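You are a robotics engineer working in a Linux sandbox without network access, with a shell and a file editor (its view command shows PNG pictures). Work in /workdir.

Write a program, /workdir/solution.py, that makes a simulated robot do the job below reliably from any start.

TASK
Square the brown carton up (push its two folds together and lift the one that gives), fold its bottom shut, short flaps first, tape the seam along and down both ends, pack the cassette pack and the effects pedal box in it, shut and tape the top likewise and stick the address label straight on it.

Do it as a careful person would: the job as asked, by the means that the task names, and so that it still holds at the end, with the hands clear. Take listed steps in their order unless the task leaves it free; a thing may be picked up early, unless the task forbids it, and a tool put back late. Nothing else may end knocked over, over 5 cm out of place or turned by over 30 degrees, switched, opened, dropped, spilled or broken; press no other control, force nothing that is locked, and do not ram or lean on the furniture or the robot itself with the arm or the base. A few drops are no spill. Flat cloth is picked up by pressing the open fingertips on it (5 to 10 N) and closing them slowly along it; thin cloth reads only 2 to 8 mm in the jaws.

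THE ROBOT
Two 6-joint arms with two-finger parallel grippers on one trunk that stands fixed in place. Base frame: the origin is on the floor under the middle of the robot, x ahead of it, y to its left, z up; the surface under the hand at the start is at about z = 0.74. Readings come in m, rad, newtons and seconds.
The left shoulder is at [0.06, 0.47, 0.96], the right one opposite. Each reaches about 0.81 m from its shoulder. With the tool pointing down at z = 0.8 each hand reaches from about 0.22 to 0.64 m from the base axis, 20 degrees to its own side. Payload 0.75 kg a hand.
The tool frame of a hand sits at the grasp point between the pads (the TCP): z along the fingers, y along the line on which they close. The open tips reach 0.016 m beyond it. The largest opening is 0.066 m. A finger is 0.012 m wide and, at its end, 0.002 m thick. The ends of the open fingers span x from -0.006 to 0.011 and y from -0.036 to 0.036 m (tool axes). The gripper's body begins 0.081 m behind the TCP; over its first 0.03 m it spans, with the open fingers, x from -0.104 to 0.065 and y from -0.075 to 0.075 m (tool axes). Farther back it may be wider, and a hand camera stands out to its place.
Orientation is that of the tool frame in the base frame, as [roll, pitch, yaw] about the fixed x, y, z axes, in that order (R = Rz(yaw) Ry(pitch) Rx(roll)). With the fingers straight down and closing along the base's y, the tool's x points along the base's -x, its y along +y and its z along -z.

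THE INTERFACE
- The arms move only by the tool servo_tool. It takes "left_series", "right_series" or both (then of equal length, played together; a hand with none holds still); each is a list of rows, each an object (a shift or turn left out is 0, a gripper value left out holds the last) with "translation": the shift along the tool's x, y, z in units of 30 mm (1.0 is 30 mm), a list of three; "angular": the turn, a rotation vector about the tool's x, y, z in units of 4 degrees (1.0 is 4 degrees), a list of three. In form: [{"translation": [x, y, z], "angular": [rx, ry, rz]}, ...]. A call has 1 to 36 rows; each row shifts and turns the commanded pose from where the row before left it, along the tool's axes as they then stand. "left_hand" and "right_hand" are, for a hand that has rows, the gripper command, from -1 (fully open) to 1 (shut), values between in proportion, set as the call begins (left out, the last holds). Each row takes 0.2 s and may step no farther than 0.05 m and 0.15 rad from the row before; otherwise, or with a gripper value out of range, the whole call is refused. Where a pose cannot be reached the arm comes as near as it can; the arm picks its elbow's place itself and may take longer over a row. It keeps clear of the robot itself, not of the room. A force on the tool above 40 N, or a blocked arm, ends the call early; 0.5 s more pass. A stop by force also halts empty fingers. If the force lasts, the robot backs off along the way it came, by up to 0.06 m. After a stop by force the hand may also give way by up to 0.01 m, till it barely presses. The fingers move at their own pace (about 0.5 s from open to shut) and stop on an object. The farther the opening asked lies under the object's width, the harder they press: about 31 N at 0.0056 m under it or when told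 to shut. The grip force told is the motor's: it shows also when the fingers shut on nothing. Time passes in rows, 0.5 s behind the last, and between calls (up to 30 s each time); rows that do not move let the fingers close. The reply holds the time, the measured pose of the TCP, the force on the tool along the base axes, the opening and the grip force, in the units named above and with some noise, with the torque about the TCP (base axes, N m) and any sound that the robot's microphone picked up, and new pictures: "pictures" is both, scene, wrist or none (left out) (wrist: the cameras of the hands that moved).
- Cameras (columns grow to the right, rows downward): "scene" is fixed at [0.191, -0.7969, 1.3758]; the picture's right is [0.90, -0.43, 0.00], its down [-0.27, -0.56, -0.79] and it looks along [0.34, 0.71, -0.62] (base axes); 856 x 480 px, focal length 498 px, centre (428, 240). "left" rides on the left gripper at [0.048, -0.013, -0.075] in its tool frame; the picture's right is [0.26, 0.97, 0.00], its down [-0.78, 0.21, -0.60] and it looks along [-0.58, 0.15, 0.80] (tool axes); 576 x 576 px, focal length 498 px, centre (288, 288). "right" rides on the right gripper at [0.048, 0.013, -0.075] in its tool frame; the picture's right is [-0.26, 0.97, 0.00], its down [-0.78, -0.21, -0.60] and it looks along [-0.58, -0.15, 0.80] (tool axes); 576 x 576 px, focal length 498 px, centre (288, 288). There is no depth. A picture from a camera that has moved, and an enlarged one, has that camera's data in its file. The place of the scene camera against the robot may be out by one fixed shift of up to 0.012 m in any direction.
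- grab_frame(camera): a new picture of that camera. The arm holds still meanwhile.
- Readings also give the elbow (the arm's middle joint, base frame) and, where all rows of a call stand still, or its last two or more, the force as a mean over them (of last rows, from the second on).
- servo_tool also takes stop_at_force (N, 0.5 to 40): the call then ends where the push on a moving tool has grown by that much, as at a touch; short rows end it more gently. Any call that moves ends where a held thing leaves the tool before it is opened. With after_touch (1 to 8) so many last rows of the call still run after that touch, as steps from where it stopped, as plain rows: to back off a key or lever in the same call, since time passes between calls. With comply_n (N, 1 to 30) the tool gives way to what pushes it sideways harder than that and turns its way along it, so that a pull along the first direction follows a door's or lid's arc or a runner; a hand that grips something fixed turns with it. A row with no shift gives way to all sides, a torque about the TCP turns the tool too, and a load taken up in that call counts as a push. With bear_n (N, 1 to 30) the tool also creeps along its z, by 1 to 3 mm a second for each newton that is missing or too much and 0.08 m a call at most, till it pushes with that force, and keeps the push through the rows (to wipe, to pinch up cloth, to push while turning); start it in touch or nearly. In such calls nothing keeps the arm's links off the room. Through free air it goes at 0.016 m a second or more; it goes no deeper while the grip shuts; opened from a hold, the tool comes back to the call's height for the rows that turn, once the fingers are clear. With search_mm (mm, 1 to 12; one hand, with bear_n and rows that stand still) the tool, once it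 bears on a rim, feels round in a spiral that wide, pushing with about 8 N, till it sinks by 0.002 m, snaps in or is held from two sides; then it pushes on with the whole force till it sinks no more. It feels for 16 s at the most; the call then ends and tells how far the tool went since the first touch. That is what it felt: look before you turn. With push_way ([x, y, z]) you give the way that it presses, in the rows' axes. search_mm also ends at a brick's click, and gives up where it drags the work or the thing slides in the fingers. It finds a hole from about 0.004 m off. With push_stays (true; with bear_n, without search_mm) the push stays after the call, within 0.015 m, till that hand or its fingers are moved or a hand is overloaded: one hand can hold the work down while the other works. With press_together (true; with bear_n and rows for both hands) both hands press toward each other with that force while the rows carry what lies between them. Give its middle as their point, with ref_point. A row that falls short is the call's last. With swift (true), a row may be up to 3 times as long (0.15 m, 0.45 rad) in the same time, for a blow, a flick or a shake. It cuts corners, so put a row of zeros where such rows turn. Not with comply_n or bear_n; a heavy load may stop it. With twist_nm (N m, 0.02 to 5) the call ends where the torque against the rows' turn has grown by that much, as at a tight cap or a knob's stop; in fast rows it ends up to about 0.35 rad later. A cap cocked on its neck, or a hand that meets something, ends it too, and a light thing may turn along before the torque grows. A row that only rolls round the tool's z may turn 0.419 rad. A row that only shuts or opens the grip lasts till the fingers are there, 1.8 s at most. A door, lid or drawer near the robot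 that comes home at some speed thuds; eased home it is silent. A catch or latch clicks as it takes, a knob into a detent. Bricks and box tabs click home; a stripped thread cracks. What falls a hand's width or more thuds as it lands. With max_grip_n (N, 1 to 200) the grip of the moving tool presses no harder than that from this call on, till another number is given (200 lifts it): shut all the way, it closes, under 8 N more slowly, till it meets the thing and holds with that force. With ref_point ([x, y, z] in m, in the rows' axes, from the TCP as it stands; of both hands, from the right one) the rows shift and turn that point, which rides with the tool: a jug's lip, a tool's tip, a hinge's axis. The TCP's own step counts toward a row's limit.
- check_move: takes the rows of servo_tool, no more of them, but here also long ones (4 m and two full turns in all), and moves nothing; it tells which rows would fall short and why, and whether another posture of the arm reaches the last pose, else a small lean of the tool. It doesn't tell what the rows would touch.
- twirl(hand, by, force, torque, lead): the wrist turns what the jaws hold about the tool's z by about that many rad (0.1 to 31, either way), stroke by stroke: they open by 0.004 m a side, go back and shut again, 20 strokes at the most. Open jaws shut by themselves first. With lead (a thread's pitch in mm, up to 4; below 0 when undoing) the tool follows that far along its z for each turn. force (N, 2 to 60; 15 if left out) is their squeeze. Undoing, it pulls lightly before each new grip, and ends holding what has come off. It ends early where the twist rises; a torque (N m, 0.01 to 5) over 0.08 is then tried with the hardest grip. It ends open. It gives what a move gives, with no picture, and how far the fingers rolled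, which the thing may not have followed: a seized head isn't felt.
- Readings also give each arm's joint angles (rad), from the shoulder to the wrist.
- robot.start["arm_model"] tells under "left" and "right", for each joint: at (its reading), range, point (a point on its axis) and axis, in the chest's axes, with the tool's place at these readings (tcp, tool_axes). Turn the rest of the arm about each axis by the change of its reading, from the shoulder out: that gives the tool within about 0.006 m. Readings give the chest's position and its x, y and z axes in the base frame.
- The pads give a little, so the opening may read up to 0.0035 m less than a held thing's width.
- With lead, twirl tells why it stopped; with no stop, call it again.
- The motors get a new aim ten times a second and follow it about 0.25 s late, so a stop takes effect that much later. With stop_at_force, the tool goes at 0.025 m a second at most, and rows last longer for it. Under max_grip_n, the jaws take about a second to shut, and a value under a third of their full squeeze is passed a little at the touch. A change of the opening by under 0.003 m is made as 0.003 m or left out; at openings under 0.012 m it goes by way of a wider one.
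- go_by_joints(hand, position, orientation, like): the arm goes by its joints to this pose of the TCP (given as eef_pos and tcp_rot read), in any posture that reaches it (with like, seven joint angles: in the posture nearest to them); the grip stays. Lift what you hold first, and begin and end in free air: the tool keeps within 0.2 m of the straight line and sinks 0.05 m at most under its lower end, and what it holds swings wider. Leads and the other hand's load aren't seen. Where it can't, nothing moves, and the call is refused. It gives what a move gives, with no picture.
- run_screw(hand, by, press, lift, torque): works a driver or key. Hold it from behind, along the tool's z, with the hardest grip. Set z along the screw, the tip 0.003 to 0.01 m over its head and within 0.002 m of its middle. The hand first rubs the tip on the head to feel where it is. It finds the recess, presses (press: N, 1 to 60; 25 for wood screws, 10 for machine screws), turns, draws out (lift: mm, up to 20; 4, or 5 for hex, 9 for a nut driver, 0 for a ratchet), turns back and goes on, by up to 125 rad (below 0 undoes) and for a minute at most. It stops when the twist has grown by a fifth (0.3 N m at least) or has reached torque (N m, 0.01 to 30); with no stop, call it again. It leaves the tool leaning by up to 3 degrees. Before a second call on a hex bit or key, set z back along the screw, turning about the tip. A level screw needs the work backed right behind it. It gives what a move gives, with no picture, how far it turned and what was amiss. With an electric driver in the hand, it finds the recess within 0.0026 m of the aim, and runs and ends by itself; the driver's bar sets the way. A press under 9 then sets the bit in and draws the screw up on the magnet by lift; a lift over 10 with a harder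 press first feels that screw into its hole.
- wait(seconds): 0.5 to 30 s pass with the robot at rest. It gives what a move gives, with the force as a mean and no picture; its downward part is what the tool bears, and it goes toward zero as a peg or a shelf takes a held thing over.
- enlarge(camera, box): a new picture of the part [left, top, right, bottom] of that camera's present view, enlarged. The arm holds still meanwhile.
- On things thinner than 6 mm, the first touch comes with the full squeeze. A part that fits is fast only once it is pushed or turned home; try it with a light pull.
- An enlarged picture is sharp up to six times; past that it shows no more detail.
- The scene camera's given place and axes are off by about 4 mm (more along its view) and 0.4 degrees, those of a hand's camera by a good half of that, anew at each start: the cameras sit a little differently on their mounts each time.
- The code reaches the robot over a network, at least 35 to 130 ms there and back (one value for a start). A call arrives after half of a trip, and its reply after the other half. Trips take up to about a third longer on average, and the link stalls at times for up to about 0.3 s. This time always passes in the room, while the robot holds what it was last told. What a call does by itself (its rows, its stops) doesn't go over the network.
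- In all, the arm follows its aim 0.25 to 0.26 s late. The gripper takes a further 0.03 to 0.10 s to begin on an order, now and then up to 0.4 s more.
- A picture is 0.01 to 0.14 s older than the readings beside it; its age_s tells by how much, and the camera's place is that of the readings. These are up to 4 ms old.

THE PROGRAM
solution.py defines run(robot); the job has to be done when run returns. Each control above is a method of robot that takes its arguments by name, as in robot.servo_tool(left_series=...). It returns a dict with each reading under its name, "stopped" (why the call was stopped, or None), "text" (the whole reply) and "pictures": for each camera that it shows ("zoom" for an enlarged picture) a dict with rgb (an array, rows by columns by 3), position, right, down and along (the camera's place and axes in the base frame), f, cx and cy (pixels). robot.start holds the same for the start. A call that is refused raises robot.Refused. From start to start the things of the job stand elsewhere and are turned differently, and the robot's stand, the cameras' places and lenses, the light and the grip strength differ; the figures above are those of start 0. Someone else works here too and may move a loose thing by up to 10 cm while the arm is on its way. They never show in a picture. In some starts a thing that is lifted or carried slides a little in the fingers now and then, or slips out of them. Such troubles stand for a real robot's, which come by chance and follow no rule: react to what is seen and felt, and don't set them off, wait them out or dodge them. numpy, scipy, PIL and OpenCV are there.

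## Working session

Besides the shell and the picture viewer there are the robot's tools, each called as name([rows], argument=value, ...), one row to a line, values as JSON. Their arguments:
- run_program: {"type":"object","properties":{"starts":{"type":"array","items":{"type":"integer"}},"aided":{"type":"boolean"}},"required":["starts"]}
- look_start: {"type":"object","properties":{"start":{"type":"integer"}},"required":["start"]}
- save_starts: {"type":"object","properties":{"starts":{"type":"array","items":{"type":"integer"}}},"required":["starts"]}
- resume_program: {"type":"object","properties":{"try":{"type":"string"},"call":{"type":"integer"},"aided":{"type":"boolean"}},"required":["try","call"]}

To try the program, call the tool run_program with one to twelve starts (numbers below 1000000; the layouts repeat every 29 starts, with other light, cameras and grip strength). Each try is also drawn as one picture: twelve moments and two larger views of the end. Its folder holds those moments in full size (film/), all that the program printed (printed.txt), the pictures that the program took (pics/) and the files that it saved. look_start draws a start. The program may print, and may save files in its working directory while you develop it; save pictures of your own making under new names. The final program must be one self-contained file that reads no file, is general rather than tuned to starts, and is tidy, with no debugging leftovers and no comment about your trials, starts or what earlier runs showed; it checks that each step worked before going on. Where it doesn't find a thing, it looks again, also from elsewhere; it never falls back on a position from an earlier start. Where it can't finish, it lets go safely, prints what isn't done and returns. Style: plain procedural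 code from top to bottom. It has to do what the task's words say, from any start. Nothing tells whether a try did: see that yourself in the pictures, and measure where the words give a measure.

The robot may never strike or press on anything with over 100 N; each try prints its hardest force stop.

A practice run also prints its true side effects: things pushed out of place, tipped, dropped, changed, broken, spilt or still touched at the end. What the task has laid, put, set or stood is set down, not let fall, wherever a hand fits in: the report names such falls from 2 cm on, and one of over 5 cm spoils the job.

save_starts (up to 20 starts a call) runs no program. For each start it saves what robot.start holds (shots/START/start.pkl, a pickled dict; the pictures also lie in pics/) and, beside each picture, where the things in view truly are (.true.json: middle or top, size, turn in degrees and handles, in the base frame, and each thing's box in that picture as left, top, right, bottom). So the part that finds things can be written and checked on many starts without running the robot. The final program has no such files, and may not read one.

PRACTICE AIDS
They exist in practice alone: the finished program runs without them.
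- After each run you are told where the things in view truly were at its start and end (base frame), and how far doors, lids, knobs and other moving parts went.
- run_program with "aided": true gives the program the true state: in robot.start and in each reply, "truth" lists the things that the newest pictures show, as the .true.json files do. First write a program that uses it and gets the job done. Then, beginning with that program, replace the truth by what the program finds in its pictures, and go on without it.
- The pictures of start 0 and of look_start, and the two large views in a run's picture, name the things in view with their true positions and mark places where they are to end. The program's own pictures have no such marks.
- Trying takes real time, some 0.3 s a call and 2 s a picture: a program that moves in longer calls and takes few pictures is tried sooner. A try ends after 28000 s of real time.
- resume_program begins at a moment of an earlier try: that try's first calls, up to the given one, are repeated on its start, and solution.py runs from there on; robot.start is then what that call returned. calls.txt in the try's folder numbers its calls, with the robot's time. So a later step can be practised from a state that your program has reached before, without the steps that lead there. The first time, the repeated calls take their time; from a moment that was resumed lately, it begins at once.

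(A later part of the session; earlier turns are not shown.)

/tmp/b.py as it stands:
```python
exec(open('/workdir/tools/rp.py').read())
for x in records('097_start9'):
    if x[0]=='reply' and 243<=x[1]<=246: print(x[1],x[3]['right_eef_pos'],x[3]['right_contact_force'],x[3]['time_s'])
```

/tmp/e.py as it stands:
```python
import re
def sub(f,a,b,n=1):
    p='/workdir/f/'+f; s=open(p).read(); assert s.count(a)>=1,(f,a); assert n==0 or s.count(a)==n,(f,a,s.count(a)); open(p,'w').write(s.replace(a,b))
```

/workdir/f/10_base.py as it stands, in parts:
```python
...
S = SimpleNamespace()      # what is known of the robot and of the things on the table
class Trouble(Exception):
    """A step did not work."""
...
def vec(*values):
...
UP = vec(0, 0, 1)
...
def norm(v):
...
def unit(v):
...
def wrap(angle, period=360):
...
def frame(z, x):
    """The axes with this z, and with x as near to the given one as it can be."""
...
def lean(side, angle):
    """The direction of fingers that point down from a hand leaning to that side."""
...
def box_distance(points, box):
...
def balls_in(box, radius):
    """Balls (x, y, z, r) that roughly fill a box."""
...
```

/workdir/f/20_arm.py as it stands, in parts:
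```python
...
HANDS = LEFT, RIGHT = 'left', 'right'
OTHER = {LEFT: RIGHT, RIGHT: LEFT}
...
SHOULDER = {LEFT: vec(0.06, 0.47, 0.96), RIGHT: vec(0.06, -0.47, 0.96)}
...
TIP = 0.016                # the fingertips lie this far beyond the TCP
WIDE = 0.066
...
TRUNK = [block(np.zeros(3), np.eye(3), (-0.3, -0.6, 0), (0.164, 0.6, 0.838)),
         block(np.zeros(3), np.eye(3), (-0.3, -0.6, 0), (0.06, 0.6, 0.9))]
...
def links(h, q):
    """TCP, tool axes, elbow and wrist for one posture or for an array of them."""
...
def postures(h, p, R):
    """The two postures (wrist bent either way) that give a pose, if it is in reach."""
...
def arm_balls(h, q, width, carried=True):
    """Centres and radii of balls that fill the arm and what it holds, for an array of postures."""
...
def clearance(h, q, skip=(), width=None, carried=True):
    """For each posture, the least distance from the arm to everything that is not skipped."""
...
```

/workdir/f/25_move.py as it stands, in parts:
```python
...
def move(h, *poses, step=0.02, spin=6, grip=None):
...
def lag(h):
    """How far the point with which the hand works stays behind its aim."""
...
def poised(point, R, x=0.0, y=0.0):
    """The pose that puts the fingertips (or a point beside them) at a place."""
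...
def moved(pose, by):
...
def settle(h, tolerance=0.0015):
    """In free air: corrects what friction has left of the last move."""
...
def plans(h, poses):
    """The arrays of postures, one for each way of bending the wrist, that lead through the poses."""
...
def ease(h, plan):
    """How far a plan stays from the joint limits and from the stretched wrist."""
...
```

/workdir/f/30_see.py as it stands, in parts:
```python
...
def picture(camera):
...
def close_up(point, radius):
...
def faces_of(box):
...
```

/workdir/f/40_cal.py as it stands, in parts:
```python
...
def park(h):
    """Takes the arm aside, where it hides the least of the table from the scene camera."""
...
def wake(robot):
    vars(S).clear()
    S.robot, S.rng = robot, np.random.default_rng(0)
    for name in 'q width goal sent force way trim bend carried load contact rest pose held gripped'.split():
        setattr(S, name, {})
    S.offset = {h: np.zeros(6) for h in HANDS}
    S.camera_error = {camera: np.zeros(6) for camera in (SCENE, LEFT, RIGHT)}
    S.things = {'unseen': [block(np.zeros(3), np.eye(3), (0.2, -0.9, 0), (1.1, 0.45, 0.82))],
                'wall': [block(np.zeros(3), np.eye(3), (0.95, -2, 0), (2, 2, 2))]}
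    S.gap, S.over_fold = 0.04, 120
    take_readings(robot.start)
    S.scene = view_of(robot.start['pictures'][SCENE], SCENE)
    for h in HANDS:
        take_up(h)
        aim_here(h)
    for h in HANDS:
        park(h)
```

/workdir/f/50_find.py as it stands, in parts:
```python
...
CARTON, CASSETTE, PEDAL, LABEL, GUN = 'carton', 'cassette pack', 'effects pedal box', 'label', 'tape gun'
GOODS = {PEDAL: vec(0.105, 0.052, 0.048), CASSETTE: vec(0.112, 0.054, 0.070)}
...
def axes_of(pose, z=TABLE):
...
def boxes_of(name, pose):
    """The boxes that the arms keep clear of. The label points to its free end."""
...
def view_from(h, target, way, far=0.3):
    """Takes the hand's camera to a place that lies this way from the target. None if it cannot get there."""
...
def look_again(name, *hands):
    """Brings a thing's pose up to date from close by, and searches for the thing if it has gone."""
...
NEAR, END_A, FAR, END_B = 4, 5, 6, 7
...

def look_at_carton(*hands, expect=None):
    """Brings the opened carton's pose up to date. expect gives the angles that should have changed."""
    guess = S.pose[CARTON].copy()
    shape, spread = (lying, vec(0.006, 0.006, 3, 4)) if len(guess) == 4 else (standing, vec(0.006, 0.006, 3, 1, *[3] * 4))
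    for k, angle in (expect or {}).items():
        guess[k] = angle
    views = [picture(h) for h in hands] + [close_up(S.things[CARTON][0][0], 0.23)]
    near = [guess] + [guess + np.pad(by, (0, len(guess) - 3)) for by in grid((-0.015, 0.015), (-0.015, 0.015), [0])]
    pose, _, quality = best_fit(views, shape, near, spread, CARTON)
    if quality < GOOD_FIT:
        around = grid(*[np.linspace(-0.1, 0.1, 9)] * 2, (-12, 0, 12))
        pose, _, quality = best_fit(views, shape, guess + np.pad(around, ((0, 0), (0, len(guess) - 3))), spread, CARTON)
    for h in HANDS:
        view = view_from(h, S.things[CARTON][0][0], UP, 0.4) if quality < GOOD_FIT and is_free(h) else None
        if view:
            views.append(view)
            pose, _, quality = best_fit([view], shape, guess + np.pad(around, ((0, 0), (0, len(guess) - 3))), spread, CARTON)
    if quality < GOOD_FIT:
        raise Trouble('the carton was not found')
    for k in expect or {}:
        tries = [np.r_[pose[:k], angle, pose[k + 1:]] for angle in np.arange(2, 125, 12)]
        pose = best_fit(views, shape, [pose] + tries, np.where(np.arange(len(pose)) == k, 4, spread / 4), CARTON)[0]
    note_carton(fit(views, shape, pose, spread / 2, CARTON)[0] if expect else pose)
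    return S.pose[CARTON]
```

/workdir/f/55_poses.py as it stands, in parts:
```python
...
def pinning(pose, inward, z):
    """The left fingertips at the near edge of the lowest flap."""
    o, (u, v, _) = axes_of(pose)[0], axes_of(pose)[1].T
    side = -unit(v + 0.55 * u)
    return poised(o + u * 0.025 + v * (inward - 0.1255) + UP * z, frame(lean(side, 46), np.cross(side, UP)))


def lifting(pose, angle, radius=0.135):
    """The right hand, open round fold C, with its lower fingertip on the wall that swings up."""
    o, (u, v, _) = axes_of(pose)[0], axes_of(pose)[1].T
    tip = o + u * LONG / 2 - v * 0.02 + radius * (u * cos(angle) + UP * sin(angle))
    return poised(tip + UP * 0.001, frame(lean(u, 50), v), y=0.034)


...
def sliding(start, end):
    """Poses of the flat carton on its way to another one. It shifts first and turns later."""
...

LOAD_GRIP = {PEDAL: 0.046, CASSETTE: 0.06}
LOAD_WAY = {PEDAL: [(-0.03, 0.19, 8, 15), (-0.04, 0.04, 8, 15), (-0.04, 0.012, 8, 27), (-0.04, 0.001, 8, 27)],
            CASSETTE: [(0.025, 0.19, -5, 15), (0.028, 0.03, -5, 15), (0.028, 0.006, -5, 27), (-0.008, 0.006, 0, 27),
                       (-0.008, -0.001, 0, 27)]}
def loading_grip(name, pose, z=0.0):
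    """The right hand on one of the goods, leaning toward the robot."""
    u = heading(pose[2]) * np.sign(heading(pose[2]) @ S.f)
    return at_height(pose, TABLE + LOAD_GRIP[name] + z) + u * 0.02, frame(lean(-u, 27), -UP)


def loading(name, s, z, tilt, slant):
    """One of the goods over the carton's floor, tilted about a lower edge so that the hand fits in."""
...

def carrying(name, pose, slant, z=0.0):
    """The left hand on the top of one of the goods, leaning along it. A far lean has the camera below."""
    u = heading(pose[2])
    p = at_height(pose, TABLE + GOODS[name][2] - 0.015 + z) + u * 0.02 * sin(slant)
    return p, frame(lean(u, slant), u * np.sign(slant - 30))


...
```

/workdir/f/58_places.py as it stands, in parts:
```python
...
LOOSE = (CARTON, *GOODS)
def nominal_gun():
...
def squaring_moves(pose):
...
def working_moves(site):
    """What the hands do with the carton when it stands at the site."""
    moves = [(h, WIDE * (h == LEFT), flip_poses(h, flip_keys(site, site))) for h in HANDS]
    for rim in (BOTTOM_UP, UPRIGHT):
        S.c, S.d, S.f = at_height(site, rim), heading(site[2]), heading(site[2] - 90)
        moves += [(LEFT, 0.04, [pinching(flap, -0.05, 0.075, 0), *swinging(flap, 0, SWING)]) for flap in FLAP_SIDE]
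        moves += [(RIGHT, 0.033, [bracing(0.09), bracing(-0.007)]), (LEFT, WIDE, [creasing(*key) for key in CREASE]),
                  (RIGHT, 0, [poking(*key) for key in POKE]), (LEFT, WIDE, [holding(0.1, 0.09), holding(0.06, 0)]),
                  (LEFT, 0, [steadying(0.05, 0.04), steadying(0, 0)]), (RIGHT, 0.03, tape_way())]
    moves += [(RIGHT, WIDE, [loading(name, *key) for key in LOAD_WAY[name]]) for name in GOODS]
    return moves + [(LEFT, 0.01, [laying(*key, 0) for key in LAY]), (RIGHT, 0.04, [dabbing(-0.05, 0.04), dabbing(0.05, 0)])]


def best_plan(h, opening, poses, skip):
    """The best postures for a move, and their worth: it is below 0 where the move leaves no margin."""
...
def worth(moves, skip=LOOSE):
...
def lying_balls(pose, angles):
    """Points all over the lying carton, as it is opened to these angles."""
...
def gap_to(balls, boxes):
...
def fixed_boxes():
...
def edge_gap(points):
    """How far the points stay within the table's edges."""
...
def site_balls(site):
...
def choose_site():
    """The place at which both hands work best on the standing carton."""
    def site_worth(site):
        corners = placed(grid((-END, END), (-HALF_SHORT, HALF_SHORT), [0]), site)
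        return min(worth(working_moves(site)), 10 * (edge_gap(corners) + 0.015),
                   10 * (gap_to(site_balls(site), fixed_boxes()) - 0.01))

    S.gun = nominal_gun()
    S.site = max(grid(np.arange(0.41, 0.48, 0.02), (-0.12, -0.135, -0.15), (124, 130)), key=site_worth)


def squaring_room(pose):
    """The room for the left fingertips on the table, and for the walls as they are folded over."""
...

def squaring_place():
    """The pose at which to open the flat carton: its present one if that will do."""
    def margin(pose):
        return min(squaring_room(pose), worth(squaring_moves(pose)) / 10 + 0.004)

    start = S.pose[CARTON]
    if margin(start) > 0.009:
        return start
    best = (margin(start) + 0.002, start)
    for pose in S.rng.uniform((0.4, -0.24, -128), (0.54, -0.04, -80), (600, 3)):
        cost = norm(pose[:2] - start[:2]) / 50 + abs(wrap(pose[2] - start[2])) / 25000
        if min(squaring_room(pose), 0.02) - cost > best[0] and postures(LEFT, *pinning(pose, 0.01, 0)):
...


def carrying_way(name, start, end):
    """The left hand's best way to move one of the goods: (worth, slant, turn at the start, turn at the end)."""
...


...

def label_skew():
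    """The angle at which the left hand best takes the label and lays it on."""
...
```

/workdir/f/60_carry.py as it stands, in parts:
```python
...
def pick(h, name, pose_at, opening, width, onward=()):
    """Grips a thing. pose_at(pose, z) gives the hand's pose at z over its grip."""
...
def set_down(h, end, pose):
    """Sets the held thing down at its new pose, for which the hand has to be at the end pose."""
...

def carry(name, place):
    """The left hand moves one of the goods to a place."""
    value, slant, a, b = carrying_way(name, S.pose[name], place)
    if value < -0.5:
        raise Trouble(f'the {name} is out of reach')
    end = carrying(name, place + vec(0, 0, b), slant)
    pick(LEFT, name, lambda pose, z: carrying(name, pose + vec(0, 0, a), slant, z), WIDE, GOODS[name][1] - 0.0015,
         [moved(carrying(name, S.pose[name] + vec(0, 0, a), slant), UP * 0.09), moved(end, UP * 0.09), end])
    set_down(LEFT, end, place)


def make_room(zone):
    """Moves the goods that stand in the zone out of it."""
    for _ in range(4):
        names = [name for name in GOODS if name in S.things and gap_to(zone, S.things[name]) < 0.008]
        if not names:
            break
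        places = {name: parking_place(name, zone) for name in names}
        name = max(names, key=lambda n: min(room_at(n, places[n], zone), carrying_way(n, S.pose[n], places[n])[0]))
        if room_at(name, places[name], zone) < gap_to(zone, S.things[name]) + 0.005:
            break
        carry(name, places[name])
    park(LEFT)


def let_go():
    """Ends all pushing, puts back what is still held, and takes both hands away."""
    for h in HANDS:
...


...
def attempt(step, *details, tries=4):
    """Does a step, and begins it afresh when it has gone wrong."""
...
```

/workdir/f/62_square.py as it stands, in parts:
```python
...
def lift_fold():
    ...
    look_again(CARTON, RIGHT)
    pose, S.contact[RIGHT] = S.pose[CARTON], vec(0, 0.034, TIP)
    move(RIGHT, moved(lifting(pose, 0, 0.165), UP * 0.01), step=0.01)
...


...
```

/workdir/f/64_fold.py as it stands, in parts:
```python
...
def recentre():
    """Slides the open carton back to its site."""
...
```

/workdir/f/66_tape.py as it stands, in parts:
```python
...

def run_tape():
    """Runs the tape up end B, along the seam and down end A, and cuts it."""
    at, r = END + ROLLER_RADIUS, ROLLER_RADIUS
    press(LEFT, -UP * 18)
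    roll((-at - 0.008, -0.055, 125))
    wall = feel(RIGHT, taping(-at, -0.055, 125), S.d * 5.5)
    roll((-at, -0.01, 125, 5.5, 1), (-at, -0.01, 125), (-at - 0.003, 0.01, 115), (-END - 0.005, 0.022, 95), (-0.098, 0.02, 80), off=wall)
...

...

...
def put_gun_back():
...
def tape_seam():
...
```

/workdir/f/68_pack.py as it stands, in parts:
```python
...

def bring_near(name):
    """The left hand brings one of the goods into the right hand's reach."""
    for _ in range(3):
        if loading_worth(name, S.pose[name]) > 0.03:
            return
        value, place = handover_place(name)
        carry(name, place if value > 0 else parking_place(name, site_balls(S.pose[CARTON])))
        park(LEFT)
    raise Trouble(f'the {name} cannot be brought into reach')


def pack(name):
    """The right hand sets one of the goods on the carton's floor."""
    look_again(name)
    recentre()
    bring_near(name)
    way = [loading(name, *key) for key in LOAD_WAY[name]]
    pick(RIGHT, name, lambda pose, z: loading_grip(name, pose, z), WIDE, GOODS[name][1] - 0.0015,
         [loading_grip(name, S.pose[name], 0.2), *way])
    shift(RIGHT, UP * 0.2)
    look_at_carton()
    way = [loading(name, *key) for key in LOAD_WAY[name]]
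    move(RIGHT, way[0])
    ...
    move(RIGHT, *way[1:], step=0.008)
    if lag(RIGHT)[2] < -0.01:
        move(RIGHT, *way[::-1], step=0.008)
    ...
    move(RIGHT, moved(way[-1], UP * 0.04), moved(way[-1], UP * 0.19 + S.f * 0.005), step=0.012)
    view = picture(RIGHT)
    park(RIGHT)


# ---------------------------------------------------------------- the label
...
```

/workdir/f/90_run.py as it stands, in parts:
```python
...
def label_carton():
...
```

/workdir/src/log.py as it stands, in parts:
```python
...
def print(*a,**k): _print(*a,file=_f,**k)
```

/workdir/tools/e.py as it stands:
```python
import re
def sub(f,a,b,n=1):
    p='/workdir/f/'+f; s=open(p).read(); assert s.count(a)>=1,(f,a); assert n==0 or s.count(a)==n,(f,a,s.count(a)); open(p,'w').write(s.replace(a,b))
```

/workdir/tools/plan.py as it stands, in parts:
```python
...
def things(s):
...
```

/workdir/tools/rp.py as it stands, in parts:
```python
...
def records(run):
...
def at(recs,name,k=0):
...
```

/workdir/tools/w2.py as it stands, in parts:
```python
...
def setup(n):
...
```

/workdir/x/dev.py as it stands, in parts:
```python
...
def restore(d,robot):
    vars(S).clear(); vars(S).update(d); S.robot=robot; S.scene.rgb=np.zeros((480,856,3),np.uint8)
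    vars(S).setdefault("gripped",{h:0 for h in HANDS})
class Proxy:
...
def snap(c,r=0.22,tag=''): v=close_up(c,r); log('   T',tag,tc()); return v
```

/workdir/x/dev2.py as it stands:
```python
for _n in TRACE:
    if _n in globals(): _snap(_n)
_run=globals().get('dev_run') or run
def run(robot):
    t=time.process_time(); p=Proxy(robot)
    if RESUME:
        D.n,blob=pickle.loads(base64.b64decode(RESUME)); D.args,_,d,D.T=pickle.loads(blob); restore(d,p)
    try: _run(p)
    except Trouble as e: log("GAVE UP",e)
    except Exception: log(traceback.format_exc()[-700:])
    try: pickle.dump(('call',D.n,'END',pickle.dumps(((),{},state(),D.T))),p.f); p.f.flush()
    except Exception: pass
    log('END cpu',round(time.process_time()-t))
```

```bash
cd /workdir; cat > /tmp/a.py <<'E'
__name__='x'; exec(open('/workdir/tools/w2.py').read())
def parts(h,opening,poses,skip=LOOSE):
    out=[]
    for plan in plans(h,poses):
        c,r=arm_balls(h,plan,opening); tr=min((box_distance(c,b)-r).min() for b in TRUNK)
        out.append(f'e{ease(h,plan)-0.1:.2f} c{clearance(h,plan,(*skip,"arm","table"),opening).min()*1000:.0f} t{tr*1000:.0f} r{1000*(0.598-norm(links(h,plan)[3]-SHOULDER[h]).max()):.0f}')
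    return out
setup(9); S.gun=nominal_gun()
for site in ((0.47,-0.135,130),(0.45,-0.135,130),(0.43,-0.15,130)):
    print(site)
    for k,m in enumerate(working_moves(vec(site))):
        if best_plan(*m,LOOSE)[1]<0.13: print('  ',k,m[0],parts(*m))
S.site=vec(0.47,-0.135,130)
def pin2(slew,sg):
    def pinning(pose, inward, z):
        o, (u, v, _) = axes_of(pose)[0], axes_of(pose)[1].T
        side = -unit(v + slew * u)
        return poised(o + u * 0.025 + v * (inward - 0.1255) + UP * z, frame(lean(side, 46), sg*np.cross(side, UP)))
    return pinning
for pose in ((0.46,-0.203,-118),(0.43,-0.188,-114),(0.43,-0.16,-105),(0.45,-0.16,-115)):
    pose=vec(pose); print(pose,[parts(*m) for m in squaring_moves(pose)[1:]])
    for slew in (0.3,0.55,0.8):
        for sg in (1,-1):
            pinning=pin2(slew,sg); m=squaring_moves(pose)[0]; P=plans(LEFT,m[2]); cl=None
            if P:
                c,r=arm_balls(LEFT,P[0][-1:],0); lb=lying_balls(pose,np.arange(30,141,10))[:,:3]; lb=lb[lb[:,2]>0.75]; cl=round(1000*(norm(c[0][18:,None]-lb)-r[18:,None]).min())
            print('    ',slew,sg,parts(*m),cl)
E
python3 /tmp/a.py; tail -1 /tmp/w2.txt
```

```text
(0.47, -0.135, 130)
   1 right ['e0.05 c47 t113 r46', 'e0.05 c47 t113 r46']
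   5 left ['e0.22 c87 t87 r13']
   6 right ['e0.23 c118 t118 r16']
   9 right ['e0.25 c79 t79 r12']
   17 right ['e0.15 c21 t21 r42']
(0.45, -0.135, 130)
   0 left ['e0.22 c20 t20 r175']
   1 right ['e0.11 c49 t116 r66', 'e0.11 c49 t116 r66']
   5 left ['e0.25 c91 t91 r22']
   9 right ['e0.25 c80 t80 r15']
   17 right ['e0.15 c12 t12 r43']
(0.43, -0.15, 130)
   0 left ['e0.21 c-0 t-0 r170']
   5 left ['e0.25 c86 t86 r17']
   17 right ['e0.21 c12 t12 r59']
[   0.46    -0.203 -118.   ] [['e0.25 c12 t12 r244', 'e0.25 c12 t12 r244'], ['e0.25 c32 t32 r68']]
     0.3 1 ['e-0.00 c6 t6 r34', 'e-0.00 c6 t6 r34'] 4
     0.3 -1 ['e-0.00 c33 t33 r34', 'e-0.00 c33 t33 r34'] 4
     0.55 1 ['e0.04 c10 t10 r45', 'e0.04 c10 t10 r45'] 0
     0.55 -1 ['e0.04 c53 t53 r45', 'e0.04 c53 t53 r45'] 0
     0.8 1 ['e0.05 c17 t17 r47'] -5
     0.8 -1 ['e0.05 c66 t66 r47'] -17
[   0.43    -0.188 -114.   ] [['e0.25 c2 t2 r259', 'e0.25 c2 t2 r259'], ['e0.25 c19 t19 r75']]
     0.3 1 ['e0.04 c-27 t-27 r44'] 4
     0.3 -1 ['e0.04 c2 t2 r44'] 4
     0.55 1 ['e0.09 c-25 t-25 r59', 'e0.01 c-25 t-25 r59'] 0
     0.55 -1 ['e0.01 c17 t17 r59', 'e0.09 c17 t17 r59'] 0
     0.8 1 ['e0.11 c-19 t-19 r65', 'e0.11 c-19 t-19 r65'] -5
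     0.8 -1 ['e0.11 c32 t32 r65', 'e0.11 c32 t32 r65'] -17
[   0.43   -0.16 -105.  ] [['e0.25 c24 t47 r233', 'e0.25 c24 t47 r233'], ['e0.25 c15 t15 r71']]
     0.3 1 ['e0.01 c-30 t-30 r38'] 4
     0.3 -1 ['e0.01 c-7 t-7 r38'] 4
     0.55 1 ['e0.09 c-31 t-31 r58'] 0
     0.55 -1 ['e0.09 c3 t3 r58'] 0
     0.8 1 ['e0.12 c-28 t-28 r69', 'e-0.06 c-28 t-28 r69'] -5
     0.8 -1 ['e-0.06 c16 t16 r69', 'e0.12 c16 t16 r69'] -17
[   0.45   -0.16 -115.  ] [['e0.23 c16 t16 r229', 'e0.25 c16 t16 r229'], ['e0.23 c24 t24 r59']]
     0.3 1 ['e0.12 c-7 t-7 r68'] 4
     0.3 -1 ['e0.12 c19 t19 r68'] 4
     0.55 1 ['e0.16 c-4 t-4 r81'] 0
     0.55 -1 ['e0.16 c37 t37 r81'] 0
     0.8 1 [] None
     0.8 -1 [] None
28 [  0.47   -0.135 130.   ] 0.05 sq [ -5. -92.] -> [   0.475   -0.14  -117.16 ] [23. 15.] ['eff room 30 way 0.12', 'cas room 19 way -0.04'] [2. 8. 4.]
```

```bash
cd /workdir; cat > /tmp/p.py <<'E'
exec(open('/workdir/tools/e.py').read())
sub('55_poses.py','''    side = -unit(v + 0.55 * u)
    return poised(o + u * 0.025 + v * (inward - 0.1255) + UP * z, frame(lean(side, 46), np.cross(side, UP)))''','''    side = -unit(v + 0.35 * u)
    return poised(o + u * 0.025 + v * (inward - 0.1255) + UP * z, frame(lean(side, 46), np.cross(UP, side)))''')
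sub('55_poses.py','frame(lean(u, 50), v), y=0.034)','frame(lean(u, 50), -v), y=-0.034)')
sub('62_square.py','vec(0, 0.034, TIP)','vec(0, -0.034, TIP)')
sub('58_places.py','np.arange(0.41, 0.48, 0.02), (-0.12, -0.135, -0.15), (124, 130)','(0.42, 0.44, 0.45, 0.46, 0.475), (-0.12, -0.135, -0.15), (124, 130)')
s=open('/workdir/f/58_places.py').read()
a=s.index('def squaring_place'); b=s.index('def carrying_way')
s=s[:a]+'''def best_pose(value, low, high, count):
    """Searches a range for the pose of the highest value. value(pose, best) may cut a hopeless case short."""
    best = (-np.inf, None)
    for k in range(count):
        near = 2 * k > count and best[1] is not None
        pose = best[1] + S.rng.normal(0, 1.5 - k / count, 3) * vec(0.01, 0.01, 4) if near else S.rng.uniform(low, high)
        best = max(best, (value(pose, best[0]), pose), key=lambda found: found[0])
    return best


def squaring_place():
    """The pose at which to open the flat carton: its present one if that will do."""
    def margin(pose):
        return min(squaring_room(pose), worth(squaring_moves(pose)) / 10 + 0.004, 0.02)

    def value(pose, best):
        cost = norm(pose[:2] - start[:2]) / 50 + abs(wrap(pose[2] - start[2])) / 25000
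        if min(squaring_room(pose), 0.02) - cost < best or not postures(LEFT, *pinning(pose, 0.01, 0)):
            return -np.inf
        way = np.vstack([lying_balls(step, [0]) for step in sliding(start, pose)[2:]])
        return min(margin(pose), gap_to(way, fixed_boxes()) + 0.005) - cost

    start = S.pose[CARTON]
    if margin(start) > 0.009:
        return start
    found, pose = best_pose(value, (0.41, -0.22, -128), (0.52, -0.05, -90), 500)
    return pose if found > margin(start) + 0.002 else start


'''+s[b:]
open('/workdir/f/58_places.py','w').write(s)
E
python3 /tmp/p.py; cat > /tmp/a.py <<'E'
__name__='x'; exec(open('/workdir/tools/w2.py').read())
def parts(h,opening,poses,skip=LOOSE):
    out=[]
    for plan in plans(h,poses):
        c,r=arm_balls(h,plan,opening); tr=min((box_distance(c,b)-r).min() for b in TRUNK)
        out.append(f'e{ease(h,plan)-0.1:.2f} c{clearance(h,plan,(*skip,"arm","table"),opening).min()*1000:.0f} t{tr*1000:.0f} r{1000*(0.598-norm(links(h,plan)[3]-SHOULDER[h]).max()):.0f}')
    return out
for n in map(int,sys.argv[1:]):
    setup(n); choose_site(); t=time.time(); P=squaring_place(); print(n,S.site,round(worth(working_moves(S.site)),2),S.pose[CARTON],'->',P,'room',round(squaring_room(P)*1000),[parts(*m) for m in squaring_moves(P)],round(time.time()-t),flush=True)
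E
(python3 /tmp/a.py 0 1 5 9 13 > /tmp/o1 &  python3 /tmp/a.py 16 20 21 22 12 > /tmp/o2; wait); cat /tmp/o1 /tmp/o2; python3 - <<'E'
__name__='x'; exec(open('/workdir/tools/w2.py').read())
for n in (1,10,13,25,28):
    setup(n); print(n,[(k[:3],S.pose[k],norm(S.pose[k][:2]-SHOULDER[LEFT][:2]).round(3)) for k in (*GOODS,LABEL)])
E
```

```text
0 [  0.46   -0.135 130.   ] 0.07 [  0.459  -0.203 -56.   ] -> [   0.435   -0.191 -120.645] room 14 [['e0.10 c22 t22 r63'], ['e0.10 c26 t26 r263', 'e0.10 c26 t26 r263'], ['e0.23 c23 t23 r74']] 8
1 [  0.46   -0.135 130.   ] 0.07 [  0.415  -0.232 -16.   ] -> [   0.445   -0.102 -118.212] room 41 [['e0.24 c24 t24 r136', 'e0.25 c24 t24 r136'], ['e0.13 c46 t46 r202', 'e0.13 c46 t46 r202'], ['e0.12 c24 t24 r37']] 18
5 [  0.46   -0.135 130.   ] 0.07 [  0.464  -0.137 -59.   ] -> [   0.468   -0.1   -117.474] room 16 [['e0.17 c42 t42 r127', 'e0.25 c42 t42 r127'], ['e0.23 c72 t72 r182', 'e0.07 c72 t72 r182'], ['e0.11 c36 t36 r29']] 9
9 [  0.46   -0.135 130.   ] 0.07 [  0.49   -0.055 -90.   ] -> [   0.488   -0.091 -102.543] room 21 [['e0.16 c33 t33 r83'], ['e0.25 c26 t124 r144', 'e0.01 c26 t124 r144'], ['e0.19 c32 t32 r33']] 6
13 [  0.46   -0.135 130.   ] 0.07 [  0.345  -0.143 -95.   ] -> [   0.442   -0.17  -118.753] room 20 [['e0.14 c23 t23 r76'], ['e0.14 c32 t41 r244', 'e0.14 c32 t41 r244'], ['e0.22 c24 t24 r66']] 9
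16 [  0.42  -0.15 124.  ] 0.01 [   0.531   -0.17  -121.   ] -> [   0.448   -0.226 -127.726] room 5 [['e0.03 c51 t51 r43', 'e0.03 c51 t51 r43'], ['e0.02 c10 t10 r274', 'e0.02 c10 t10 r274'], ['e0.21 c40 t40 r88']] 4
20 [  0.46   -0.135 130.   ] 0.07 [  0.41   -0.121 -75.   ] -> [   0.433   -0.193 -119.025] room 11 [['e0.09 c16 t16 r58'], ['e0.14 c30 t30 r264', 'e0.14 c30 t30 r264'], ['e0.25 c21 t21 r77']] 4
21 [  0.46   -0.135 130.   ] 0.07 [  0.475  -0.126 -76.   ] -> [   0.448   -0.177 -120.242] room 17 [['e0.13 c32 t32 r71'], ['e0.13 c40 t40 r244', 'e0.13 c40 t40 r244'], ['e0.22 c28 t28 r65']] 8
22 [  0.45   -0.135 130.   ] 0.04 [  0.477  -0.153 -80.   ] -> [   0.434   -0.193 -119.12 ] room 13 [['e-0.07 c17 t17 r57', 'e0.08 c17 t17 r57'], ['e0.14 c32 t32 r263', 'e0.14 c32 t32 r263'], ['e0.25 c22 t22 r79']] 7
12 [  0.46   -0.135 130.   ] 0.07 [  0.419  -0.112 -75.   ] -> [   0.459   -0.113 -111.807] room 28 [['e-0.04 c24 t24 r103', 'e0.22 c24 t24 r103'], ['e0.25 c89 t89 r192', 'e0.12 c89 t89 r192'], ['e0.18 c25 t25 r43']] 9
1 [('eff', array([  0.598,  -0.044, -58.   ]), np.float64(0.744)), ('cas', array([  0.419,  -0.006, 141.   ]), np.float64(0.596)), ('lab', array([   0.543,    0.196, -206.   ]), np.float64(0.555))]
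10 [('eff', array([  0.352,   0.065, -62.   ]), np.float64(0.499)), ('cas', array([0.523, 0.018, 8.   ]), np.float64(0.647)), ('lab', array([   0.511,    0.137, -145.   ]), np.float64(0.561))]
13 [('eff', array([  0.327,   0.18 , -27.   ]), np.float64(0.394)), ('cas', array([ 0.518,  0.017, -8.   ]), np.float64(0.644)), ('lab', array([   0.47,    0.14, -180.  ]), np.float64(0.526))]
25 [('eff', array([  0.486,   0.102, 112.   ]), np.float64(0.563)), ('cas', array([ 0.599, -0.038, -5.   ]), np.float64(0.741)), ('lab', array([   0.584,    0.134, -185.   ]), np.float64(0.622))]
28 [('eff', array([ 0.357,  0.142, -9.   ]), np.float64(0.442)), ('cas', array([ 0.552, -0.005,  3.   ]), np.float64(0.684)), ('lab', array([   0.528,    0.163, -186.   ]), np.float64(0.56))]
```

```bash
cd /workdir; cat > /tmp/p.py <<'E'
exec(open('/workdir/tools/e.py').read())
s=open('/workdir/f/58_places.py').read()
a=s.index('def carrying_way'); b=s.index('def label_skew')
s=s[:a]+'''def carrying_way(name, end, hands=HANDS):
    """The best way to move one of the goods: (worth, hand, slant, turn at the start, turn at the end)."""
    best, start = (-1,), S.pose[name]
    for slant in (0, 14, 28, 42, 55):
        for h, a, b in product(hands, (0, 180), (0, 180)):
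            keys = ((start, a, 0), (start, a, 0.07), (end, b, 0.07), (end, b, 0))
            poses = [carrying(name, pose + vec(0, 0, by), slant, z) for pose, by, z in keys]
            if all(postures(h, *pose) for pose in poses):
                twist = abs(wrap(end[2] + b - start[2] - a))
                best = max(best, (min(worth([(h, WIDE, poses)], [name]), 0.12) - twist / 5000, h, slant, a, b))
        if best[0] > 0.06:
            break
    return best


def room_at(name, pose, zone):
    """How far one of the goods would stay from the zone (balls), the other things and the table's edges."""
    box = boxes_of(name, pose)[0]
    corners = faces_of(box).reshape(-1, 3)
    others = [other for key, boxes in S.things.items() if key != name for other in boxes]
    return min(gap_to(zone, [box]), gap_to(balls_in(box, 0.012), others) - 0.01, edge_gap(corners) + 0.01)


def loading_worth(name, pose):
    poses = [loading_grip(name, pose), loading_grip(name, pose, LOAD_LIFT)]
    value = worth([(RIGHT, WIDE, poses)], [name])
    return min(value, worth([(RIGHT, WIDE, poses + loading_way(name))])) if value > -1 else value


def new_place(name, zone, for_loading=False):
    """A place outside the zone to which one of the goods can be moved, and the margin that it leaves."""
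    def value(pose, best):
        cost = 0.02 * norm(pose[:2] - S.pose[name][:2])
        margin = 0.02 if for_loading else 0.03
        for limit in (lambda: room_at(name, pose, zone),
                      lambda: loading_worth(name, pose) / 10 + 0.008 if for_loading else 1,
                      lambda: carrying_way(name, pose, hands)[0] / 10 + 0.02):
            if margin - cost > best:
                margin = min(margin, limit())
        return margin - cost

    hands = [h for h in HANDS if carrying_way(name, S.pose[name], [h])[0] > -0.1]
    if not hands:
        raise Trouble(f'the {name} is out of reach')
    low, high = -0.05 if hands == [LEFT] else -0.75, 0.16 if for_loading else S.left_edge
    return best_pose(value, (S.near_edge, low, -90), (0.62, high, 90), 1200)


'''+s[b:]
s=s.replace("[loading(name, *key) for key in LOAD_WAY[name]]","loading_way(name)")
open('/workdir/f/58_places.py','w').write(s)
sub('55_poses.py','''LOAD_GRIP = {PEDAL: 0.046, CASSETTE: 0.06}
''','''LOAD_GRIP, LOAD_LIFT = {PEDAL: 0.046, CASSETTE: 0.06}, 0.225
''')
sub('55_poses.py','''    """The right hand on one of the goods, leaning toward the robot."""''','''    """The right hand on one of the goods. It leans toward the robot, and more so high up."""''')
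sub('55_poses.py','frame(lean(-u, 27), -UP)','frame(lean(-u, 27 + 20 * (z > 0.1)), -UP)')
sub('55_poses.py','''def carrying(name, pose, slant, z=0.0):
    """The left hand on''','''def loading_way(name):
    return [loading(name, *key) for key in LOAD_WAY[name]]


def carrying(name, pose, slant, z=0.0):
    """A hand on''')
s=open('/workdir/f/60_carry.py').read()
a=s.index('def carry('); b=s.index('def let_go')
s=s[:a]+'''def carry(name, place):
    """Moves one of the goods to a place."""
    value, *way = carrying_way(name, place)
    if value < -0.1:
        raise Trouble(f'the {name} cannot be moved')
    h, slant, a, b = way
    end = carrying(name, place + vec(0, 0, b), slant)
    park(OTHER[h])
    pick(h, name, lambda pose, z: carrying(name, pose + vec(0, 0, a), slant, z), WIDE, GOODS[name][1] - 0.0015,
         [carrying(name, S.pose[name] + vec(0, 0, a), slant, 0.07), moved(end, UP * 0.07), end])
    set_down(h, end, place)
    park(h)


def make_room(zone):
    """Moves the goods that stand in the zone out of it."""
    for _ in range(4):
        gaps = {name: gap_to(zone, S.things[name]) for name in GOODS if name in S.things}
        options = [(*new_place(name, zone), name) for name, gap in gaps.items() if gap < 0.008]
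        options = [option for option in options if option[0] > gaps[option[2]] + 0.003]
        if not options:
            return
        _, place, name = max(options, key=lambda option: option[0])
        carry(name, place)


'''+s[b:]
open('/workdir/f/60_carry.py','w').write(s)
s=open('/workdir/f/68_pack.py').read()
a=s.index('def bring_near'); b=s.index('    if lag(RIGHT)[2] < -0.01')
s=s[:a]+'''def bring_near(name):
    """Moves one of the goods to where the right hand can take it from."""
    if loading_worth(name, S.pose[name]) < 0.02:
        carry(name, new_place(name, site_balls(S.pose[CARTON]), for_loading=True)[1])
    if loading_worth(name, S.pose[name]) < -0.06:
        raise Trouble(f'the {name} is out of reach')


def pack(name):
    """The right hand sets one of the goods on the carton's floor."""
    look_again(name)
    recentre()
    bring_near(name)
    pick(RIGHT, name, lambda pose, z: loading_grip(name, pose, z), WIDE, GOODS[name][1] - 0.0015,
         [loading_grip(name, S.pose[name], LOAD_LIFT), *loading_way(name)])
    move(RIGHT, loading_grip(name, S.pose[name], 0.03), loading_grip(name, S.pose[name], LOAD_LIFT))
    look_at_carton()
    way = loading_way(name)
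    move(RIGHT, way[0])
    settle(RIGHT)
    move(RIGHT, *way[1:], step=0.008)
'''+s[b:]
s=s.replace("    view = picture(RIGHT)\n    park(RIGHT)\n","    view = picture(RIGHT)\n    park(RIGHT)\n    close_up(S.c, 0.2)\n")
open('/workdir/f/68_pack.py','w').write(s)

sub('50_find.py','''    for k, angle in (expect or {}).items():
        guess[k] = angle
''','''    if is_taped():
        spread[4:] = 0.001
    for k, angle in (expect or {}).items():
        guess[k] = angle
''')
sub('50_find.py','''def look_at_carton(''','''def is_taped():
    return len(S.pose[CARTON]) > 4 and S.rim in S.taped


def look_at_carton(''')
sub('40_cal.py','S.gap, S.over_fold = 0.04, 120','S.gap, S.over_fold, S.taped = 0.04, 120, []')
sub('66_tape.py','''    run_tape()
    put_gun_back()
    park(RIGHT)
    if min(look_at_carton(expect={NEAR: 90, FAR: 90})[[NEAR, FAR]]) < 80:
        raise Trouble('the tape does not hold the flaps')
''','''    run_tape()
    put_gun_back()
    park(RIGHT)
    S.taped.append(S.rim)
    look_at_carton()
''')
E
python3 /tmp/p.py; sed -i 's/    vars(S).setdefault("gripped",{h:0 for h in HANDS})/&; vars(S).setdefault("taped",[])/' x/dev.py
cat > x/a.py <<'E'
def dev_run(robot):
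    for name in GOODS: attempt(pack,name,tries=1)
    attempt(fold_end_a,tries=1)
    attempt(fold_end_b,tries=1)
    attempt(fold_near_flap,tries=1)
    tape_seam()
    label_carton(); snap(S.c); view_from(LEFT,S.c,UP+S.d,0.25)
E
./b.py -r 100_start9 pack x/a.py; python3 - <<'E'
exec(open('/workdir/tools/rp.py').read())
at(records('100_start9'),'bring_near')
for name in GOODS:
    t=time.time(); v,p=new_place(name, site_balls(S.pose[CARTON]), for_loading=True); print(v,p,loading_worth(name,p),carrying_way(name,p),time.time()-t)
E
```

```text
resume at call 415
0.017987565589943074 [ 0.36   0.084 83.677] 0.12046874549462736 (np.float64(0.11949656410431544), 'left', 0, 180, 0) 4.209100961685181
0.012248719600586861 [ 0.383  0.062 11.203] 0.08360988543937767 (np.float64(0.0872650767275269), 'left', 14, 180, 180) 5.0402748584747314
```

```bash
cd /workdir; ls; wc -l f/*; cat x/a.py; cat b.py; cat tools/lg.sh
```

```text
__pycache__
b.py
bak
exp
f
mk.sh
pics
runs
shots
solution.py
src
start0
tools
view
x
  115 f/10_base.py
  155 f/20_arm.py
  247 f/25_move.py
  254 f/30_see.py
  181 f/40_cal.py
  338 f/50_find.py
  205 f/55_poses.py
  181 f/58_places.py
  158 f/60_carry.py
  116 f/62_square.py
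  132 f/64_fold.py
   90 f/66_tape.py
  107 f/68_pack.py
   42 f/90_run.py
 2321 total
def dev_run(robot):
    for name in GOODS: attempt(pack,name,tries=1)
    attempt(fold_end_a,tries=1)
    attempt(fold_end_b,tries=1)
    attempt(fold_near_flap,tries=1)
    tape_seam()
    label_carton(); snap(S.c); view_from(LEFT,S.c,UP+S.d,0.25)
#!/usr/bin/env python3
# b.py [-r RUN NAME[:k]] extra files   |   b.py final
import sys,glob,pickle,base64,py_compile
a=sys.argv[1:]; s=''.join(open(f).read() for f in sorted(glob.glob('/workdir/f/*.py')))
def records(run):
    f=open(glob.glob(f'/workdir/runs/{run}*')[0]+'/rec.pkl','rb')
    try:
        while True: yield pickle.load(f)
    except EOFError: pass
if a!=['final']:
    res=''
    if a and a[0]=='-r':
        name,k=(a[2].split(':')+['0'])[:2]; got=[x for x in records(a[1]) if x[0]=='call' and x[2]==name][int(k)]
        res=base64.b64encode(pickle.dumps((got[1],got[3]))).decode(); print('resume at call',got[1]); a=a[3:]
    s+=open('/workdir/x/dev.py').read()+open('/workdir/x/hooks.py').read()+''.join(open('/workdir/'+f).read() for f in a)+f'RESUME={res!r}\n'+open('/workdir/x/dev2.py').read()
open('/workdir/solution.py','w').write(s.rstrip('\n')+'\n'); py_compile.compile('/workdir/solution.py',doraise=True)
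#!/bin/bash
# lg.sh [lastN pics] [cols] [width] : log of the newest run + montage of its last pictures
d=$(ls -d /workdir/runs/*/ | sort | tail -1); echo $d; cat $d/log.txt $d/printed.txt | cut -c1-${W:-200} | tail -${T:-70}
[ -n "$1" ] && python3 /workdir/tools/mont.py /workdir/view/a.png ${2:-3} ${3:-480} $(ls $d/pics/*.png | grep -v '/000_' | tail -$1)
exit 0
```

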